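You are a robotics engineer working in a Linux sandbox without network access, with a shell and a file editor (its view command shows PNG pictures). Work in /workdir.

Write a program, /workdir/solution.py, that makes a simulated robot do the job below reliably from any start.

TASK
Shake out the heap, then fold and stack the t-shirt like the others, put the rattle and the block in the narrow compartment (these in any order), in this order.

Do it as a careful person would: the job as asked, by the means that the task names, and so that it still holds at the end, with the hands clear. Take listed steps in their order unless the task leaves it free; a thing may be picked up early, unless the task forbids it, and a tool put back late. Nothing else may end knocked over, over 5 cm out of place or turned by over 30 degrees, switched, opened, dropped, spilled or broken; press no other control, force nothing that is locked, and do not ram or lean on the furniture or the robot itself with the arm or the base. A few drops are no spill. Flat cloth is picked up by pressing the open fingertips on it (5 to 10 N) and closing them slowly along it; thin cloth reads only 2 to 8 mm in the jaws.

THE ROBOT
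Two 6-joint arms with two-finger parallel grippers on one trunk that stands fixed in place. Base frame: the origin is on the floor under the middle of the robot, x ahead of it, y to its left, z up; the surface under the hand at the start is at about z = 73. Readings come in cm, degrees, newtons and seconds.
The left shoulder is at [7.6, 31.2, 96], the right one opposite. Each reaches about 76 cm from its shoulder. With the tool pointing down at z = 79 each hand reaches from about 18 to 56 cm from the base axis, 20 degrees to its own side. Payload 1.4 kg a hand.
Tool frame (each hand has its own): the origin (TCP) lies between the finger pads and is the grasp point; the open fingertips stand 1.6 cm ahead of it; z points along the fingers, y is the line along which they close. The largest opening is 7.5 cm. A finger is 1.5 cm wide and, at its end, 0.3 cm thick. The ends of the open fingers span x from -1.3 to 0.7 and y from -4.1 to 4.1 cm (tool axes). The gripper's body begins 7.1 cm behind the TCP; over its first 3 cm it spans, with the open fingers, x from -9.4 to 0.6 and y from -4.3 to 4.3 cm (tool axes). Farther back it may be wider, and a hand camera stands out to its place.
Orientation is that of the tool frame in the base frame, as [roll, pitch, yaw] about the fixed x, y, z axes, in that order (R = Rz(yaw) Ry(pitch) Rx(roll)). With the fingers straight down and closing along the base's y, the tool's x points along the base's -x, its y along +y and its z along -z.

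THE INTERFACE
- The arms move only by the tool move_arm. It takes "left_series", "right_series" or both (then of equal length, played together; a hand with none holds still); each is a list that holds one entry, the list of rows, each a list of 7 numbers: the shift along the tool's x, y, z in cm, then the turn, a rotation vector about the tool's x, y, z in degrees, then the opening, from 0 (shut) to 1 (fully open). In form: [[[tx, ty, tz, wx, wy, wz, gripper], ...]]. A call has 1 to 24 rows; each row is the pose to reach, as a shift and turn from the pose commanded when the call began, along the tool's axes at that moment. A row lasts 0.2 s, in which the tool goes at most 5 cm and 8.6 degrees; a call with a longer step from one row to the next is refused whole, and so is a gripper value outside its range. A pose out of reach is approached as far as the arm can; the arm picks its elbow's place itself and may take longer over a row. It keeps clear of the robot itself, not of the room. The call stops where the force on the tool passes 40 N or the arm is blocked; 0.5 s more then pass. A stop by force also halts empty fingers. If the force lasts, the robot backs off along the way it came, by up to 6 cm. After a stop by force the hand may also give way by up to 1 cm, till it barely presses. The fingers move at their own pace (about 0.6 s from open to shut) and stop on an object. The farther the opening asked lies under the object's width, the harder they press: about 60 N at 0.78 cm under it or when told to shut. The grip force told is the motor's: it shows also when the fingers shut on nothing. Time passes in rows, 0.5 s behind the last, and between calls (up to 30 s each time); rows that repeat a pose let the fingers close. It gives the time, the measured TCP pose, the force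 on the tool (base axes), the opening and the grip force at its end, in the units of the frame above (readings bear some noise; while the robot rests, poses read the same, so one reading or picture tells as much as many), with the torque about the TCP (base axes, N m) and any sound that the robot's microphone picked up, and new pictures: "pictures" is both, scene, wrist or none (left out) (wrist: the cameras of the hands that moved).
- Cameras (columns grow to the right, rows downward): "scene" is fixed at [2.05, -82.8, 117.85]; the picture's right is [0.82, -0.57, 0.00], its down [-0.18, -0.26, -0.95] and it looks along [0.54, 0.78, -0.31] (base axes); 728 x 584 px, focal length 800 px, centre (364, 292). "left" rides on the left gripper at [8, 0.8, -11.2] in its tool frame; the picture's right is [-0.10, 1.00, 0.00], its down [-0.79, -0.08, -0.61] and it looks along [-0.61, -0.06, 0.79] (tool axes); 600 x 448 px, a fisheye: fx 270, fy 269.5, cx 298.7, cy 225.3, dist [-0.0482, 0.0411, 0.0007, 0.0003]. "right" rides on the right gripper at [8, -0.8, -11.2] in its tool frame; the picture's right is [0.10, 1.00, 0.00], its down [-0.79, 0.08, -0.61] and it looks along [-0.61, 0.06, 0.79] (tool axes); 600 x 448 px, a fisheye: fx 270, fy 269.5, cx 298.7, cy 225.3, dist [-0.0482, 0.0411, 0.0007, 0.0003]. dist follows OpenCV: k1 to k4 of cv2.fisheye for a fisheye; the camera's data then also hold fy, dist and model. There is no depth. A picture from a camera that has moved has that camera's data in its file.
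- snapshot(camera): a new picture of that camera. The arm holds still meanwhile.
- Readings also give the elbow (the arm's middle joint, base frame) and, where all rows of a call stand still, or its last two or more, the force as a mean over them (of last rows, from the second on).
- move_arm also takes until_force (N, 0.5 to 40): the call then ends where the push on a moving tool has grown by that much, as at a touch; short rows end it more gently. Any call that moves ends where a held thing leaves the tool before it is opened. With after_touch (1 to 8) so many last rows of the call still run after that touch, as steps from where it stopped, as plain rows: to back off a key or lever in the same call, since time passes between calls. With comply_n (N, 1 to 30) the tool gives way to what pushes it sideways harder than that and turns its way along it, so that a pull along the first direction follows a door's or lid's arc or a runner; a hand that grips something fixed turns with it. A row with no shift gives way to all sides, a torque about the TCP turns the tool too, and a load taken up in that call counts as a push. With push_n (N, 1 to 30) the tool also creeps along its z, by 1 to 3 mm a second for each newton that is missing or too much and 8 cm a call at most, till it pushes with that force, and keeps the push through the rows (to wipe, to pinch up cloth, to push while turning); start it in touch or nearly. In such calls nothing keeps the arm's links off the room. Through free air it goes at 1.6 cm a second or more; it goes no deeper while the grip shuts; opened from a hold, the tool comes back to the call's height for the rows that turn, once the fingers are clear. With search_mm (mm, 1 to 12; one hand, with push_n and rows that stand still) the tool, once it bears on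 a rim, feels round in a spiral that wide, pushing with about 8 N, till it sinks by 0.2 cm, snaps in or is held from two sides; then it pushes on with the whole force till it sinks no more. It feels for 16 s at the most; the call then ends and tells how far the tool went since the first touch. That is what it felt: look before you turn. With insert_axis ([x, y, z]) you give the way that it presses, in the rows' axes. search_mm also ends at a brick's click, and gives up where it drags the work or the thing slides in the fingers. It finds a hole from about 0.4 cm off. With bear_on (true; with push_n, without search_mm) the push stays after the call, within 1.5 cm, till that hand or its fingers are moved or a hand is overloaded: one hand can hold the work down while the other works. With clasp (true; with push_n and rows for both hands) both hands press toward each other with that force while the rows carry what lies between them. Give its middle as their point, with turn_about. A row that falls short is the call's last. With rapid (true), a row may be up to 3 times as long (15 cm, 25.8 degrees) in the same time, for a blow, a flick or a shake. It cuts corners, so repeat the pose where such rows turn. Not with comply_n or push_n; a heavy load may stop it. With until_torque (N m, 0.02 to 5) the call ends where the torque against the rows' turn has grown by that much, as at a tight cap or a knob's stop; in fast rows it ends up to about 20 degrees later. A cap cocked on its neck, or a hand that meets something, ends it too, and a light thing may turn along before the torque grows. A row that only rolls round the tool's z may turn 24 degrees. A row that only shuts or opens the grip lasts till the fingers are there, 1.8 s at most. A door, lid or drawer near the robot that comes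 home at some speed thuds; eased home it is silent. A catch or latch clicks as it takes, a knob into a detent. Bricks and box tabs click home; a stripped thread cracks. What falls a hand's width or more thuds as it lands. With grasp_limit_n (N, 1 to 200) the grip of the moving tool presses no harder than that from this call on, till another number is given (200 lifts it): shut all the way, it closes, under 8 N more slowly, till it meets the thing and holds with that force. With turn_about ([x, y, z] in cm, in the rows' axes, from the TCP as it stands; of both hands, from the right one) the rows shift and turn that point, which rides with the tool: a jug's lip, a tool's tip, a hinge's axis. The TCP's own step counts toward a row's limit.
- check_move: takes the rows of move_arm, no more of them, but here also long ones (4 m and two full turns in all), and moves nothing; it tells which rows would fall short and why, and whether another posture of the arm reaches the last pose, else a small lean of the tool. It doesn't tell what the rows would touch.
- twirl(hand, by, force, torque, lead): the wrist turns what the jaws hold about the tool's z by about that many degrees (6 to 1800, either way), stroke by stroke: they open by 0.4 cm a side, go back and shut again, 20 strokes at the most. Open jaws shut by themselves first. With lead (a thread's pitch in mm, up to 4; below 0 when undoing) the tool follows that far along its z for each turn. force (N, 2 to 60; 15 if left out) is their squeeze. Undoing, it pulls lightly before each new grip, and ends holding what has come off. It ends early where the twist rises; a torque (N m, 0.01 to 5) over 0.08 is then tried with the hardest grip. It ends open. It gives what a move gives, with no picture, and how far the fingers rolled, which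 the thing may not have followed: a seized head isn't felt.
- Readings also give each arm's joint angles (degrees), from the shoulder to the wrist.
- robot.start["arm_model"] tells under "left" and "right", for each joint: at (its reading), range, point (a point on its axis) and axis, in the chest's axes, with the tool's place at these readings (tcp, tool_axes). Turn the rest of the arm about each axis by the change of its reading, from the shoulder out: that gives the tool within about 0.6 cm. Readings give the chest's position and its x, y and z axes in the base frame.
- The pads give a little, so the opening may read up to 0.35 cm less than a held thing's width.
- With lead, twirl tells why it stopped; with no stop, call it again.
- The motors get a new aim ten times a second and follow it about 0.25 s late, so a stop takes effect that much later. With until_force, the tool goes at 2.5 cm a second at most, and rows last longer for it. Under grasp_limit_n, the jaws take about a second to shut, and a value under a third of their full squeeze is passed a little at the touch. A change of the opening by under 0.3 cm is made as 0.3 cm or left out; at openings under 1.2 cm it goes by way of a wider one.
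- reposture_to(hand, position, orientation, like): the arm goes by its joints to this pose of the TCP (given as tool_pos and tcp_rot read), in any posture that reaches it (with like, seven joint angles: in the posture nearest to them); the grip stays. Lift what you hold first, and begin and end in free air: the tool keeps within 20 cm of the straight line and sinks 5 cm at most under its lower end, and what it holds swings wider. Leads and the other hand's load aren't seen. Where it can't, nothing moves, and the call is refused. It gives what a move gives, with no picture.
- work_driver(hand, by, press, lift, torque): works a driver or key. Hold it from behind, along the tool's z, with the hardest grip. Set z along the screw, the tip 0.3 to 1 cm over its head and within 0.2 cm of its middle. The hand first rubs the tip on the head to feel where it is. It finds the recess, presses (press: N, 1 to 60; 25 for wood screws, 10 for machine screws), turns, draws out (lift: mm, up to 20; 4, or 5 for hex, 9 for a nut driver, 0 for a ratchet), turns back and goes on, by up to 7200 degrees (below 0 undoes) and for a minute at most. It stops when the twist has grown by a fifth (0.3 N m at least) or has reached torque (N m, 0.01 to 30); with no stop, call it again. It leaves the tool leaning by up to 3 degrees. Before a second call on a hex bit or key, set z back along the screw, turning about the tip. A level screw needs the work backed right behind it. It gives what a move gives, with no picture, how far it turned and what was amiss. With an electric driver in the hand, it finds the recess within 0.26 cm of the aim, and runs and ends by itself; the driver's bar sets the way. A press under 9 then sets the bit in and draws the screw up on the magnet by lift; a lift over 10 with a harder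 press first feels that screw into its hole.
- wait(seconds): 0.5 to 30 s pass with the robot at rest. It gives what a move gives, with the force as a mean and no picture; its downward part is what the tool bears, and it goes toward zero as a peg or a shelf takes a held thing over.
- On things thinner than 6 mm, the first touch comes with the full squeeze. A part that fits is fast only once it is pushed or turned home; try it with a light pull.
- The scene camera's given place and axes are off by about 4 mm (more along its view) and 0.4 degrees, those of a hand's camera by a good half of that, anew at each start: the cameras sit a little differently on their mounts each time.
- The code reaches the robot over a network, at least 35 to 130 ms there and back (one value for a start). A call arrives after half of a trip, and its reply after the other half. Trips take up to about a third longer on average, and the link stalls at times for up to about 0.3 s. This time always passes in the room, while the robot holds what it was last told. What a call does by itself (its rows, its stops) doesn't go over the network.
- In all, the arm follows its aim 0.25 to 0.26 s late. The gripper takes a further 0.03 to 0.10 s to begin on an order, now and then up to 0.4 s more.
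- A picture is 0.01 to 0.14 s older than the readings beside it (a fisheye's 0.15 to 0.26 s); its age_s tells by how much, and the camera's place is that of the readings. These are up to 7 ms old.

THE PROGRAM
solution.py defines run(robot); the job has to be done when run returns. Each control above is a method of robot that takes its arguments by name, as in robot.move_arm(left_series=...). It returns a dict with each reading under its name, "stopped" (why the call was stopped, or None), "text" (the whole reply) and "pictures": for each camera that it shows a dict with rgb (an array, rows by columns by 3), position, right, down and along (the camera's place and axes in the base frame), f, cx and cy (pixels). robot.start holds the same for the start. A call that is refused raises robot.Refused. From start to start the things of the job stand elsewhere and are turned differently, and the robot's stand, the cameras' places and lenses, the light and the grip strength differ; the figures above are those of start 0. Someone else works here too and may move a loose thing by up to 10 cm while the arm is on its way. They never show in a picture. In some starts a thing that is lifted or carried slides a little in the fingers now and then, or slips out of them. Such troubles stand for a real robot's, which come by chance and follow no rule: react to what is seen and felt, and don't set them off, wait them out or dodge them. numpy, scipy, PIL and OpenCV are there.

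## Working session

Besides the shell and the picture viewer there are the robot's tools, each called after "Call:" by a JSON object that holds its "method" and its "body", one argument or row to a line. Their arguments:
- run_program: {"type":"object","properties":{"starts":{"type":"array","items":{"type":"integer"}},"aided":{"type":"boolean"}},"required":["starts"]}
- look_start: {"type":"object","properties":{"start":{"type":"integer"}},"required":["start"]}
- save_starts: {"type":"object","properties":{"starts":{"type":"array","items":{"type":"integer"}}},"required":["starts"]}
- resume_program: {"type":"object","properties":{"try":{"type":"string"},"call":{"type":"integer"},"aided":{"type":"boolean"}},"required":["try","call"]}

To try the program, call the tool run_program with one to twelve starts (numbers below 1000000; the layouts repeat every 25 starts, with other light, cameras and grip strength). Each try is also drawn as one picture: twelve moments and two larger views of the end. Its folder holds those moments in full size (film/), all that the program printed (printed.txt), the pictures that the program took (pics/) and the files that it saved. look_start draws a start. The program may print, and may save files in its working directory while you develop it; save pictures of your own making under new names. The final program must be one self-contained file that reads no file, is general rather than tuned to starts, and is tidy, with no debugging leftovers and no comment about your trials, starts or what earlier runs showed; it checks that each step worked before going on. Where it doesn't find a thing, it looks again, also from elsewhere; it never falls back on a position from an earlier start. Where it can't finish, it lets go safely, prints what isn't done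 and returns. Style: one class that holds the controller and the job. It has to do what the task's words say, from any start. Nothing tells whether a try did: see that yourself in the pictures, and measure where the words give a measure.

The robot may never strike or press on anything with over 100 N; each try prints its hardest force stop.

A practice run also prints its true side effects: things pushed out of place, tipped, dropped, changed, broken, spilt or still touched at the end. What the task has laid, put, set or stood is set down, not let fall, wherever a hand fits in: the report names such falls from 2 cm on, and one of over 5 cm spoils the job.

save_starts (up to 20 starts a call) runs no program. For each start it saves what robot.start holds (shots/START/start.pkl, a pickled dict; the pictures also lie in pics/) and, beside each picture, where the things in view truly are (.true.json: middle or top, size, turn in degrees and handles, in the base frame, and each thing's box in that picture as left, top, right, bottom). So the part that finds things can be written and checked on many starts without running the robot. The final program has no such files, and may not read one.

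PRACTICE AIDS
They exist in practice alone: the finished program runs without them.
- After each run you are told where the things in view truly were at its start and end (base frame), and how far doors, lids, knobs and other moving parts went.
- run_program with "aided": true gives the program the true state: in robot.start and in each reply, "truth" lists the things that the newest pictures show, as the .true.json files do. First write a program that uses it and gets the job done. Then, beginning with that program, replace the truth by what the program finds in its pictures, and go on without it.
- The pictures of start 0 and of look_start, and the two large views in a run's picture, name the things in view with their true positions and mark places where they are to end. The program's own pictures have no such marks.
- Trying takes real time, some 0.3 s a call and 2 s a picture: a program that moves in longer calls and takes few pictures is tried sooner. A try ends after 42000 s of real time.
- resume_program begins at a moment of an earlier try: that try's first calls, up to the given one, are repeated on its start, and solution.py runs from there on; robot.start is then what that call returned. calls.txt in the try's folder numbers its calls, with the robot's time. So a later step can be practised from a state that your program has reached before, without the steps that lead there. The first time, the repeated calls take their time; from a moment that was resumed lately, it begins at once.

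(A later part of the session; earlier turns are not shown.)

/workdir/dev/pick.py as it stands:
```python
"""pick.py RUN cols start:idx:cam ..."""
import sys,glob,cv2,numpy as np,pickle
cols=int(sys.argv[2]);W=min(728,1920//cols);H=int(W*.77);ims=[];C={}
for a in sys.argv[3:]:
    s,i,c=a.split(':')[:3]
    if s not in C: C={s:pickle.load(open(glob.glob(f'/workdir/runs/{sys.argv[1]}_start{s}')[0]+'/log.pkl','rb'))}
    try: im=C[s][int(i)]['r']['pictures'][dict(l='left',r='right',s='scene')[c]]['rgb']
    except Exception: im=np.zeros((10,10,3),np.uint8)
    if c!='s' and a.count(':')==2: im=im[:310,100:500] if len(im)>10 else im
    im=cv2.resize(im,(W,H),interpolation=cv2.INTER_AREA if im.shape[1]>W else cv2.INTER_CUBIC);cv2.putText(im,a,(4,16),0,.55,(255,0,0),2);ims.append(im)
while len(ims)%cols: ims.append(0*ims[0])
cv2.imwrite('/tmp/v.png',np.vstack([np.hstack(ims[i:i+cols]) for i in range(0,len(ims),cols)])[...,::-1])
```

View /tmp/v1.png

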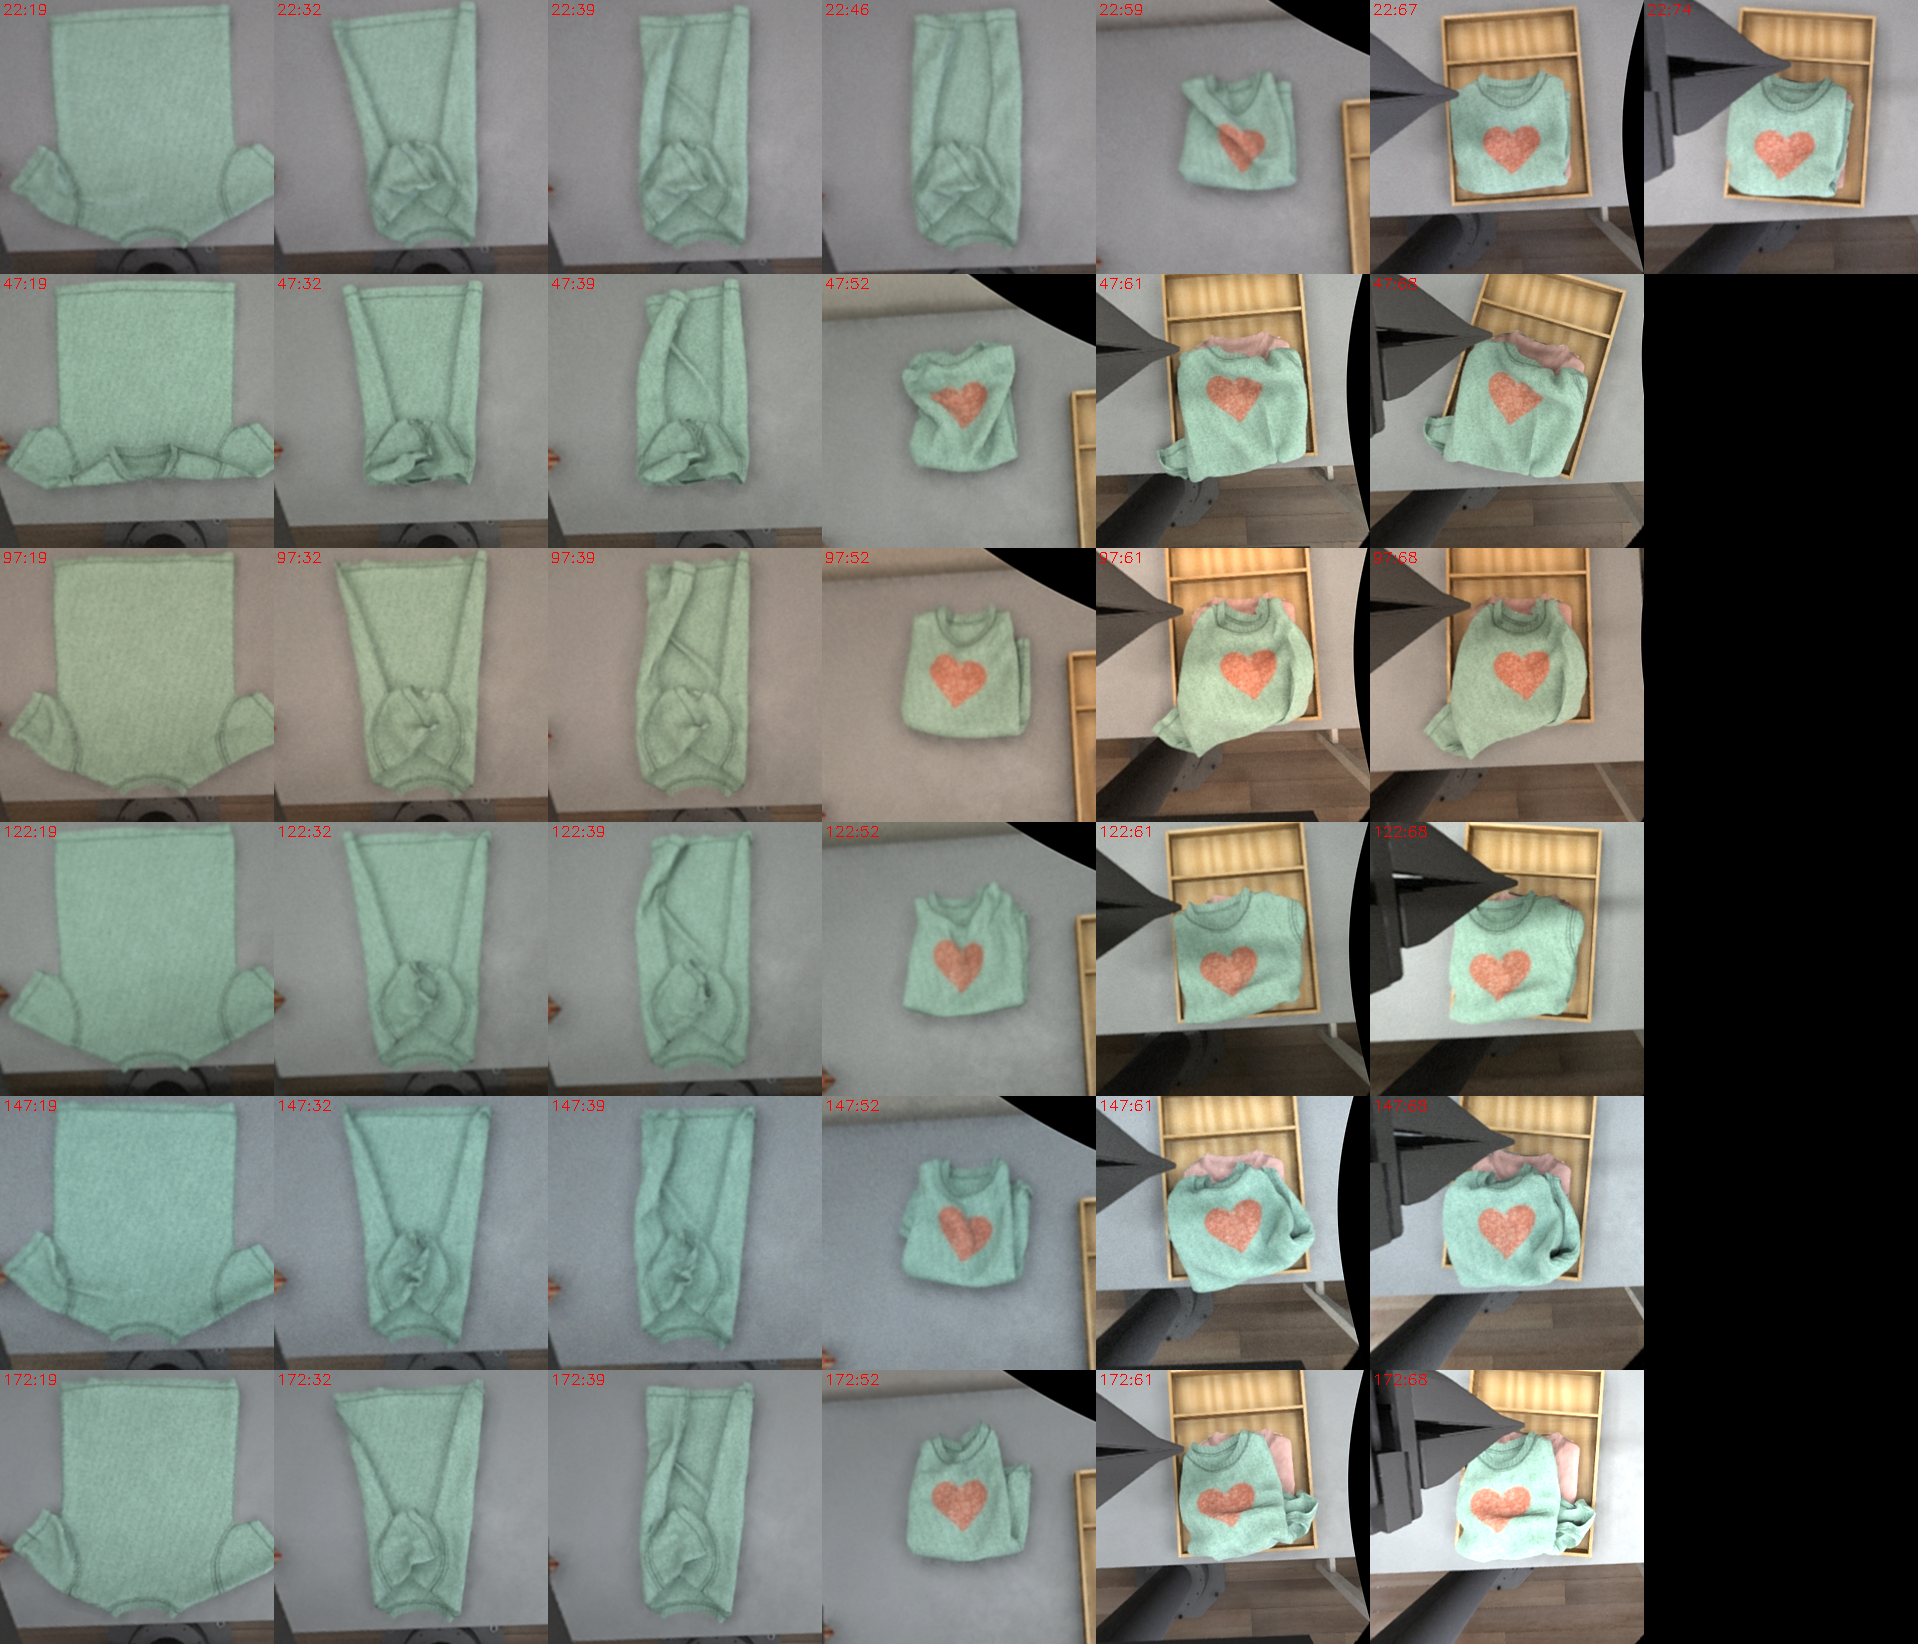

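View /tmp/v.png

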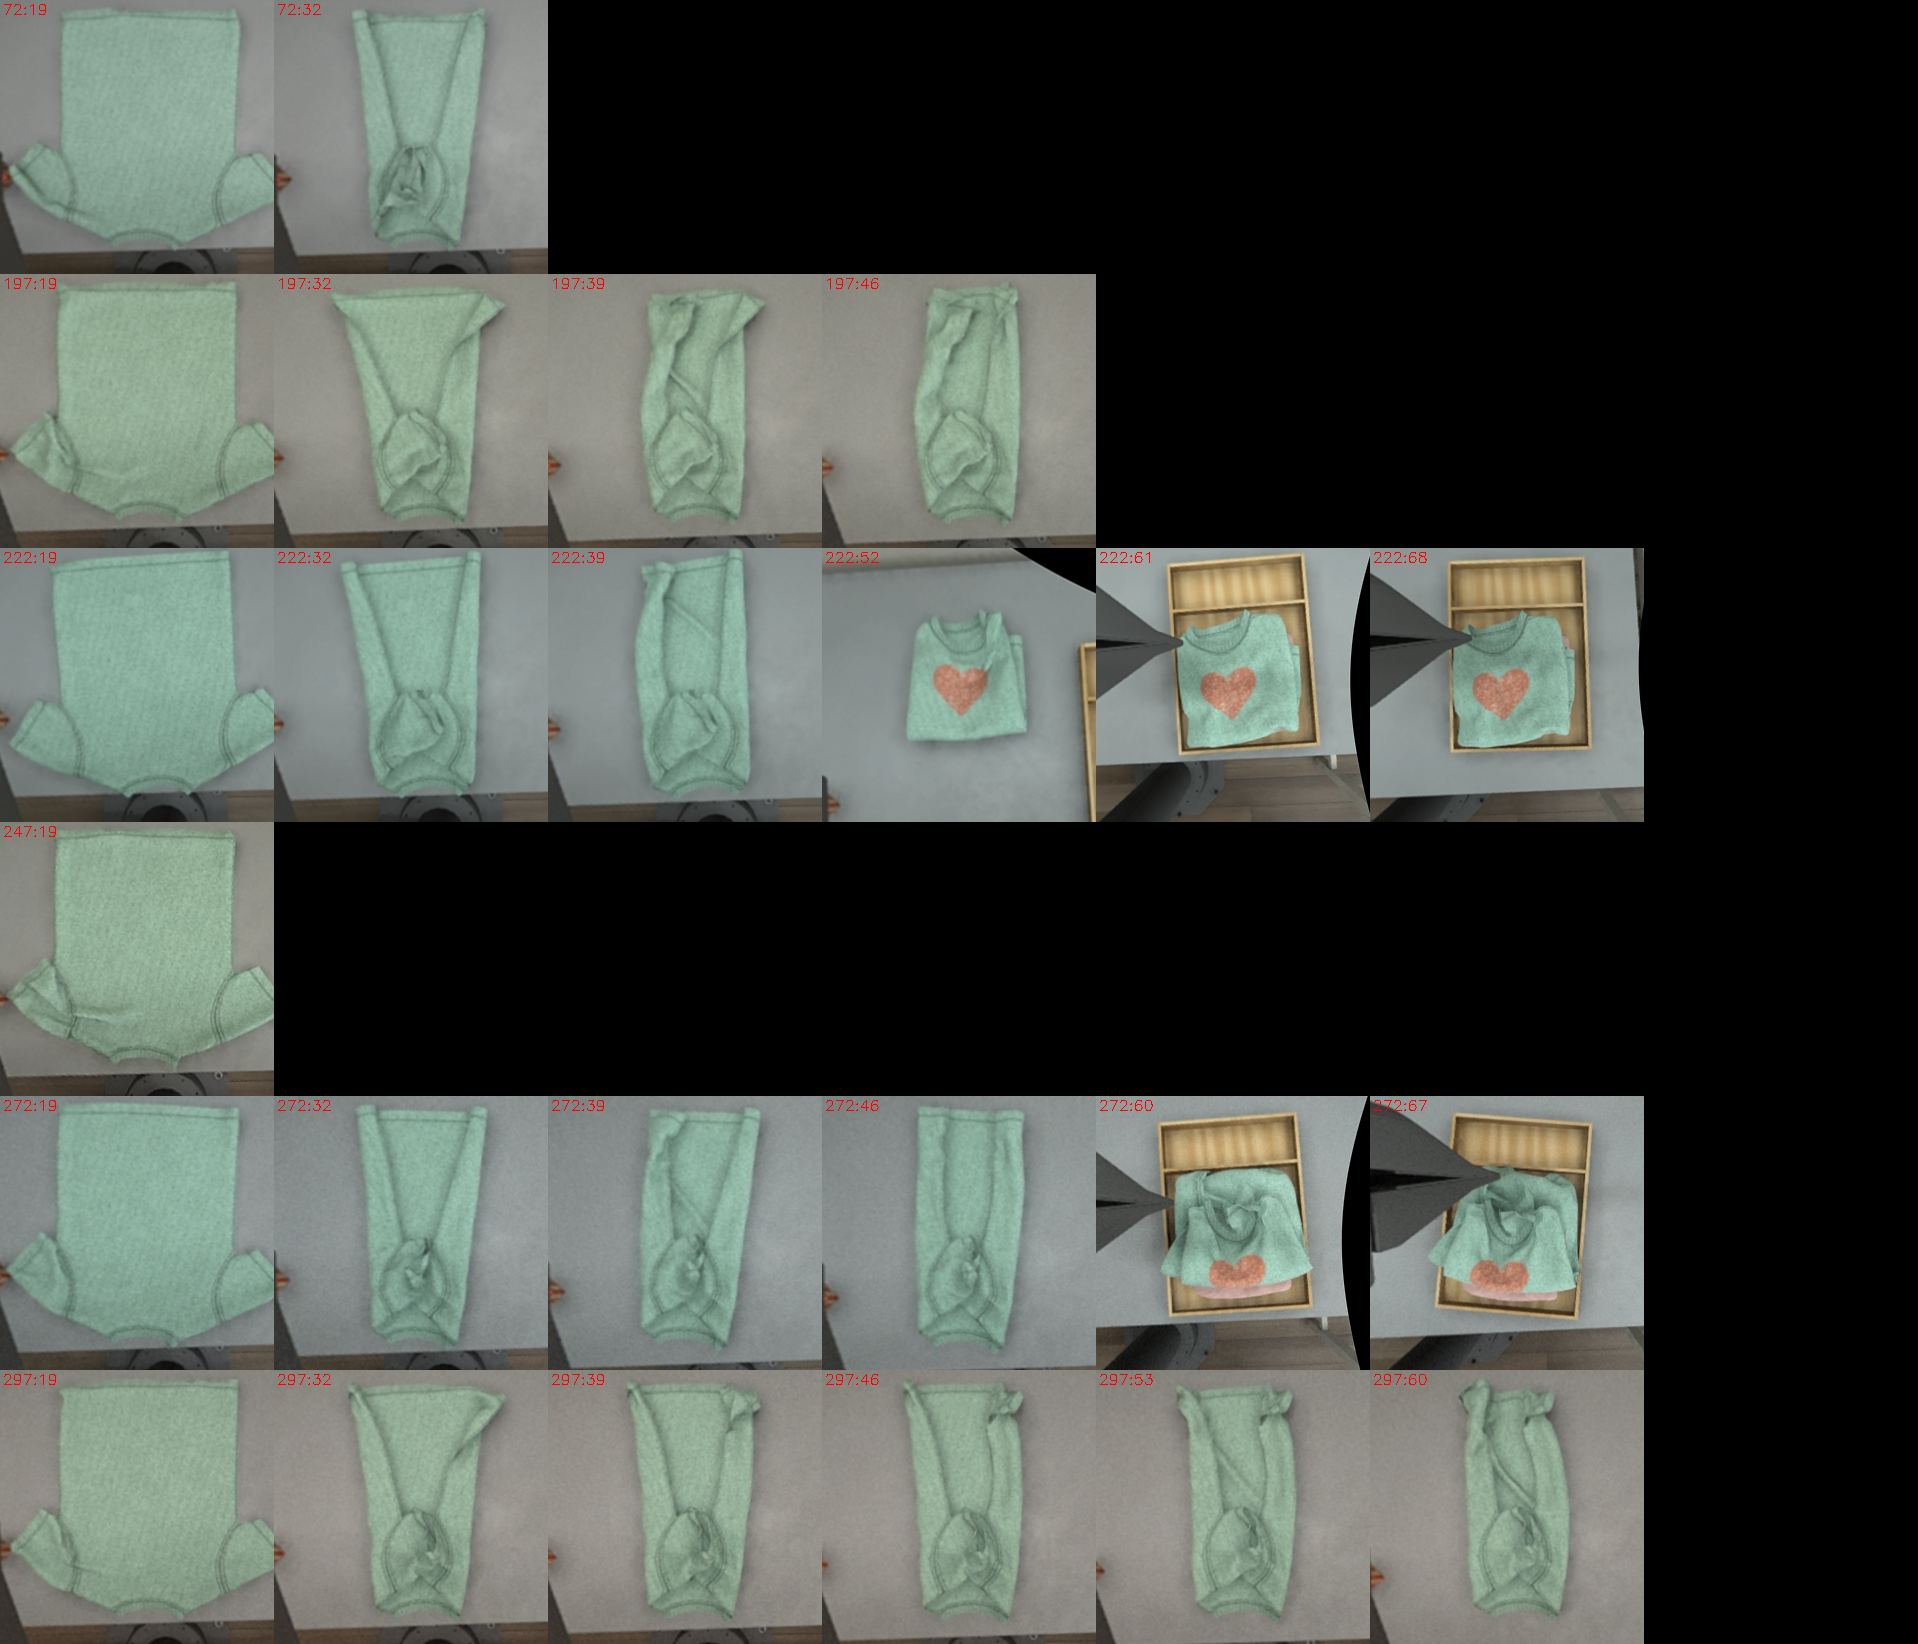

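```bash
cd /workdir/dev; for s in 72 197 247 297; do echo == $s; grep -v shirt ../runs/018_start$s/dbg.txt | grep -B9 Traceback | cut -c1-170; done; echo; sed -n '152,222p' ../runs/018_start22/dbg.txt | grep -v shirt | cut -c1-170
```

```text
== 72
    hem {'left': 11.481702743297559, 'right': 9.71223330690821}
33 above wall 1386.0 clock 89.5 stop None
    left [60.   6.5 80.3] err [ 0.3  0.  -0.2] [0.1 0.4 0. ] F [-2.1, 0.8, -0.1] w 5.22 0.1 [-25.  78.  21.  58.  10.  21.]
    right [ 25.8 -39.2 103.8] err [-0.2  0.1 -0.2] [-0.3  0.  -0. ] F [0.4, 0.4, -0.1] w 5.22 0.1 [-25. -19. 107.  72.  -0.  -0.]
    slip left [-4.   1.6  0. ] 3.9
34 down wall 1417.7 clock 91.9 stop None
    left [56.6  7.7 75.5] err [ 0.9 -0.4  2.5] [-1.4 -2.4 -0. ] F [-4.0, 1.8, 4.4] w 5.19 0.1 [-25.  60.  67.  26.  10.  21.]
35 jaws wall 1517.1 clock 97.4 stop None
    left [56.8  7.3 74.7] err [ 1.1 -0.8  1.7] [-1.4 -2.4 -0.2] F [-2.0, 1.2, 3.4] w 0.0 27.9 [-25.  62.  66.  25.  10.  21.]
Traceback (most recent call last):
== 197
    right [ 30.8 -11.4  80.7] err [-0.   0.2  0.4] [-0.  -1.  -0.1] F [0.6, 0.5, 0.6] w 4.88 0.0 [ 27.  12. 138.  11.  31.  57.]
    slip left [-0.6  3.4  0. ] 1.3
    slip right [-0.6  1.2  0. ] 1.0
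48 down wall 1616.2 clock 126.3 stop None
    left [31.9  4.5 74.5] err [ 0.4 -0.4  1. ] [-0.6 -1.   0.2] F [-2.2, 2.6, 5.8] w 4.86 0.1 [-37.  31. 131.  -6. -28. -48.]
    right [ 30.6 -10.   74.5] err [0.5 0.4 0.8] [ 1.2 -1.6 -0.1] F [-1.2, -0.5, 3.6] w 4.88 0.0 [ 29.  26. 141.  -9.  31.  54.]
49 jaws wall 1650.2 clock 127.7 stop None
    left [32.3  4.2 74.6] err [ 0.8 -0.7  1. ] [-1.7 -1.8  0. ] F [-0.6, 0.0, 2.3] w 0.0 41.0 [-36.  31. 131.  -7. -29. -49.]
    right [30.8 -9.9 74.6] err [0.6 0.6 0.9] [ 1.3 -2.  -0.3] F [0.8, -0.3, 1.8] w 0.23 54.0 [ 29.  26. 141. -10.  30.  54.]
Traceback (most recent call last):
== 247
frame [66.4 -4.2  0. ] 178.85208604748942 38.07554588382839
    sleeve 21.053783608137227 27.69967444499675
20 above wall 706.9 clock 47.6 stop None
    right [ 37.7 -26.9  81.2] err [-0.5 -0.2  0.5] [-0.4 -0.5 -0.1] F [0.1, -0.1, 0.9] w 3.81 0.1 [  6.  21. 119.  29.   1.   8.]
    slip right [-2.  1.  0.] 0.9
21 down wall 727.3 clock 49.8 stop None
    right [ 35.9 -25.8  74.7] err [-0.3 -0.2  0.5] [-0.1 -0.3 -0.3] F [-0.3, -1.6, 2.4] w 3.81 0.1 [  8.  29. 127.  14.   1.   5.]
22 jaws wall 742.4 clock 50.8 stop None
    right [ 35.9 -25.7  74.7] err [-0.3 -0.   0.5] [ 0.4 -0.4 -0.2] F [-0.4, 0.0, 4.2] w 0.0 41.5 [  8.  29. 127.  13.   1.   5.]
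Traceback (most recent call last):
== 297
    right [ 33.1 -11.6  80.3] err [-0.2 -0.2 -0.1] [-1.   0.4 -0.8] F [1.2, 0.5, -0.2] w 4.86 0.1 [ 27.  19. 127.  22.  26.  62.]
    slip left [-1.   2.6  0. ] 1.5
    slip right [-0.8  1.2  0. ] 1.1
68 down wall 2057.1 clock 172.1 stop None
    left [33.5  4.2 74.5] err [ 0.4 -0.3  1. ] [-0.5 -0.9  0. ] F [-2.4, 2.3, 7.6] w 4.9 0.0 [-36.  32. 128.  -7. -27. -45.]
    right [ 32.3 -10.2  74.5] err [-0.1 -0.   0.7] [-0.4 -0.  -0.4] F [-1.6, -1.2, 5.6] w 4.86 0.1 [ 30.  29. 131.   6.  26.  60.]
69 jaws wall 2084.6 clock 173.3 stop None
    left [34.   3.9 74.7] err [ 0.9 -0.6  1.1] [-1.4 -1.9  0.1] F [-0.9, 0.6, 2.8] w 0.26 54.1 [-36.  33. 128.  -8. -27. -45.]
    right [ 32.5 -10.2  74.5] err [-0.   0.   0.7] [-0.5 -0.2 -0.6] F [-0.7, -2.0, 5.5] w 0.0 41.7 [ 30.  29. 131.   6.  26.  59.]
Traceback (most recent call last):

52 trace wall 1983.9 clock 131.9 stop None
    left [70.1  5.2 84.8] err [-0.2 -0.  -0.6] [0.3 0.6 0.2] F [0.7, -0.4, -0.2] w 3.01 0.0 [-16.  75.  31.  26. -34. -56.]
    right [ 70.4 -12.4  84.9] err [-0.3  0.1 -0.5] [-0.1  0.5 -0.3] F [-2.3, -0.3, -0.8] w 3.01 0.0 [10. 69. 40. 27. 36. 65.]
53 swing wall 1994.3 clock 135.6 stop None
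    right [ 55.5 -31.8  83.5] err [-0.1 -0.  -0.1] [ 0.5 -0.1  0.1] F [3.5, -0.1, 0.5] w 2.71 0.0 [-2. 62. 43. 67.  1.  5.]
    left [ 26.3  39.3 103.9] err [ 0.4 -0.  -0.1] [-0.  -0.2 -0.4] F [1.1, 0.6, 0.5] w 2.71 0.0 [ 25. -18. 106.  72.  -0.  -0.]
54 trace wall 1998.3 clock 137.4 stop None
    right [ 55.5 -31.8  76.5] err [-0.1 -0.1  0.7] [ 0.6 -0.5 -0. ] F [-3.7, 0.1, 0.8] w 2.71 0.1 [-2. 65. 53. 54.  1.  5.]
55 jaws wall 2003.9 clock 138.4 stop None
    right [ 55.6 -31.9  76.4] err [-0.1 -0.1  0.7] [ 0.3 -0.4  1. ] F [-1.1, 0.0, 0.1] w 0.57 54.5 [-2. 65. 52. 54.  1.  6.]
56 trace wall 2013.5 clock 140.4 stop None
    right [ 49.4 -21.7  76.3] err [ 0.7 -0.9  0.6] [-1.2 -1.6  0.7] F [2.7, -1.8, 3.1] w 0.57 53.9 [11. 51. 82. 39. -2. -7.]
57 jaws wall 2016.7 clock 141.5 stop None
    right [ 49.1 -21.3  76.2] err [ 0.4 -0.5  0.5] [-0.9 -1.2  0.2] F [4.0, 0.5, -0.1] w 2.28 0.0 [11. 51. 82. 39. -2. -8.]
58 trace wall 2019.1 clock 142.5 stop None
    right [ 48.5 -21.3  83.6] err [-0.2 -0.5  0. ] [-0.9 -0.1 -0.1] F [0.3, -0.1, -1.5] w 2.28 0.0 [12. 44. 77. 52. -2. -8.]
59 view wall 2030.2 clock 147.1 stop None
    right [ 39.3  -3.1 117.2] err [ 0.  -0.1 -0. ] [ 0.4  0.4 -0.5] F [1.6, 0.2, 0.3] w 0.0 41.1 [ 50.  12.  59.  74. -14. 101.]
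    bundle 19.214141300789247 19.100774766512522
60 above wall 2041.4 clock 151.4 stop None
    left [50.7  2.7 82.5] err [-0.2 -0.   0.1] [0.2 0.2 0.3] F [-0.8, 0.3, 0.2] w 6.72 0.1 [-27.  54.  61.  49. -26. -58.]
    right [ 51.2 -13.5  83.1] err [-0.1  0.1  0.7] [ 0.1 -0.6 -0. ] F [-0.8, 0.0, 0.7] w 6.81 0.2 [15. 47. 72. 52. 29. 75.]
    slip left [-0.4  1.6  0. ] 1.4
    slip right [-0.4 -0.2  0. ] 0.9
61 down wall 2085.2 clock 153.7 stop None
    left [51.5  3.9 74.8] err [ 0.9 -0.5  1.7] [-0.8 -2.   0.3] F [-4.3, 1.4, 5.5] w 6.72 0.0 [-26.  59.  70.  33. -26. -59.]
    right [ 51.3 -13.6  74.7] err [0.4 0.1 1.4] [ 0.2 -1.2 -0.2] F [-1.4, -0.3, 3.2] w 6.79 0.1 [15. 55. 79. 37. 29. 75.]
62 jaws wall 2139.8 clock 155.5 stop None
    left [52.4  3.4 75. ] err [ 1.9 -0.9  1.9] [-2.  -4.2 -0.2] F [0.6, -0.2, 4.5] w 0.76 36.8 [-25.  60.  70.  31. -27. -60.]
    right [ 51.8 -13.4  74.7] err [0.9 0.4 1.4] [ 1.3 -2.4 -0. ] F [0.1, -0.8, 2.6] w 0.85 8.2 [15. 55. 79. 36. 30. 75.]
    spread 7.325563811390563 8.280102469222374
63 trace wall 2278.5 clock 161.1 stop None
    left [ 50.3 -24.3  97.2] err [-0.4 -0.2 -0. ] [ 0.4  0.2 -1. ] F [-0.4, 0.4, -1.5] w 0.74 35.9 [-49.  63.  32.  20. -11.  -6.]
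    right [ 51.4 -40.5  97.9] err [-0.2  0.3  0.1] [1.  0.5 0.4] F [0.3, 0.4, 0.9] w 0.78 5.4 [-19.  40.  51.  78.  29.  66.]
    clear 12.03010917501422
64 trace wall 2348.9 clock 164.0 stop None
    left [ 34.  -25.2  80.2] err [-0.1 -0.3  0.7] [-0.6 -0.5 -0.8] F [-0.7, 0.8, 0.6] w 0.74 35.3 [-64.  54.  88. -23.   3.   1.]
    right [ 34.8 -41.4  80.5] err [-0.2  0.3  0.3] [0.6 0.1 0.4] F [0.1, -0.7, 2.1] w 0.55 52.5 [-30.  19. 126.  30.  30.  79.]
    clear 11.136222821406706
65 jaws wall 2368.6 clock 165.1 stop None
    left [ 34.1 -25.2  80.1] err [-0.1 -0.2  0.6] [-0.5 -0.3 -0.5] F [0.1, -0.5, -0.6] w 3.33 0.1 [-64.  54.  88. -23.   3.   2.]
    right [ 34.8 -41.5  80.5] err [-0.2  0.3  0.3] [0.7 0.  0.4] F [1.1, 1.1, 0.5] w 3.36 0.0 [-30.  18. 126.  30.  30.  79.]
66 trace wall 2389.2 clock 166.7 stop None
    left [ 29.1 -22.9  89.3] err [ 0.1 -0.1 -0.3] [ 0.  -0.  -0.2] F [0.6, -1.3, -0.8] w 3.33 0.1 [-68.  35.  98. -13.   7.   4.]
    right [ 29.9 -44.4  89.9] err [-0.2  0.1 -0.3] [ 0.4  0.6 -0.3] F [1.2, 0.3, -1.0] w 3.36 0.2 [-40.   4. 119.  58.  30.  90.]
    viewpoint right [  0.  36. -12.  90.] spare 23.0 cost 14.0
67 view wall 2399.1 clock 171.2 stop None
    right [ 42.5 -29.  101.4] err [-0.1 -0.1  0.3] [ 0.7 -0.2 -0.1] F [0.0, 0.0, 0.1] w 0.0 35.8 [ 16.  17.  82.  76. -19.  67.]
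    left [ 26.3  39.4 104.1] err [0.4 0.1 0.1] [ 0.4 -0.4  0.3] F [0.8, 0.5, -0.3] w 3.33 0.1 [ 25. -18. 106.  72.   0.   1.]
68 swing wall 2403.7 clock 174.0 stop None
    right [ 48.4 -20.9  84.2] err [-0.2 -0.2  0.6] [ 0.1 -0.3 -0.1] F [1.9, 0.2, 0.3] w 2.69 0.1 [12. 43. 76. 52. -1. -9.]
    left [ 26.3  39.4 104.1] err [0.4 0.1 0.1] [ 0.3 -0.3  0. ] F [0.3, -0.6, 0.3] w 2.74 0.0 [ 25. -18. 106.  72.   0.   0.]
69 trace wall 2409.0 clock 175.8 stop None
    right [ 48.8 -20.9  77.1] err [ 0.2 -0.1  1.4] [ 0.  -0.7 -0.2] F [-2.3, -0.3, 7.2] w 2.69 0.0 [12. 49. 82. 40. -1. -9.]
70 jaws wall 2418.4 clock 176.8 stop None
    right [ 48.8 -21.4  77.2] err [ 0.1 -0.6  1.4] [-0.6 -0.5 -0.2] F [-0.6, -1.8, 2.7] w 0.0 41.1 [11. 49. 82. 41. -2. -8.]
71 trace wall 2442.7 clock 178.8 stop None
    right [ 55.1 -31.2  76.3] err [-0.5  0.5  0.6] [ 1.6  0.4 -0.1] F [-3.8, 1.2, 1.2] w 0.0 41.4 [-2. 65. 54. 54.  2.  4.]
72 jaws wall 2455.4 clock 179.8 stop None
    right [ 55.1 -31.1  76.5] err [-0.5  0.6  0.8] [1.5 0.6 0. ] F [-2.1, 0.7, 2.1] w 2.19 0.0 [-2. 65. 53. 55.  2.  4.]
73 trace wall 2458.5 clock 180.9 stop None
    right [ 55.4 -31.3  83.3] err [-0.2  0.5 -0.3] [ 1.   0.3 -0.1] F [-1.5, -0.3, -0.9] w 2.21 0.1 [-2. 62. 43. 67.  2.  4.]
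    viewpoint right [  0.  36. -12. 105.] spare 26.0 cost 15.0
74 view wall 2465.7 clock 183.9 stop None
    right [ 49.5 -40.  101.1] err [-0.1 -0.1 -0. ] [ 0.5 -0.  -0.6] F [1.1, -0.1, 0.7] w 0.0 41.6 [ -2.  29.  66.  74. -16.  87.]
    left [ 26.3  39.4 104.1] err [0.4 0.1 0.1] [ 0.3 -0.3  0. ] F [0.0, -0.2, 0.0] w 2.74 0.1 [ 25. -18. 106.  72.   0.   0.]
```

```bash
cd /workdir/dev; python pick.py 018 5 72:33:l 247:20:r 197:47:l 197:48:l 197:49:l 297:67:r 297:68:r 297:69:r 22:61:l 22:62:l 22:61:r 22:62:r 22:63:s 22:64:l 22:64:r 22:64:s 222:55:l 222:55:r 222:57:s 222:58:s
```

```text
(no output)
```

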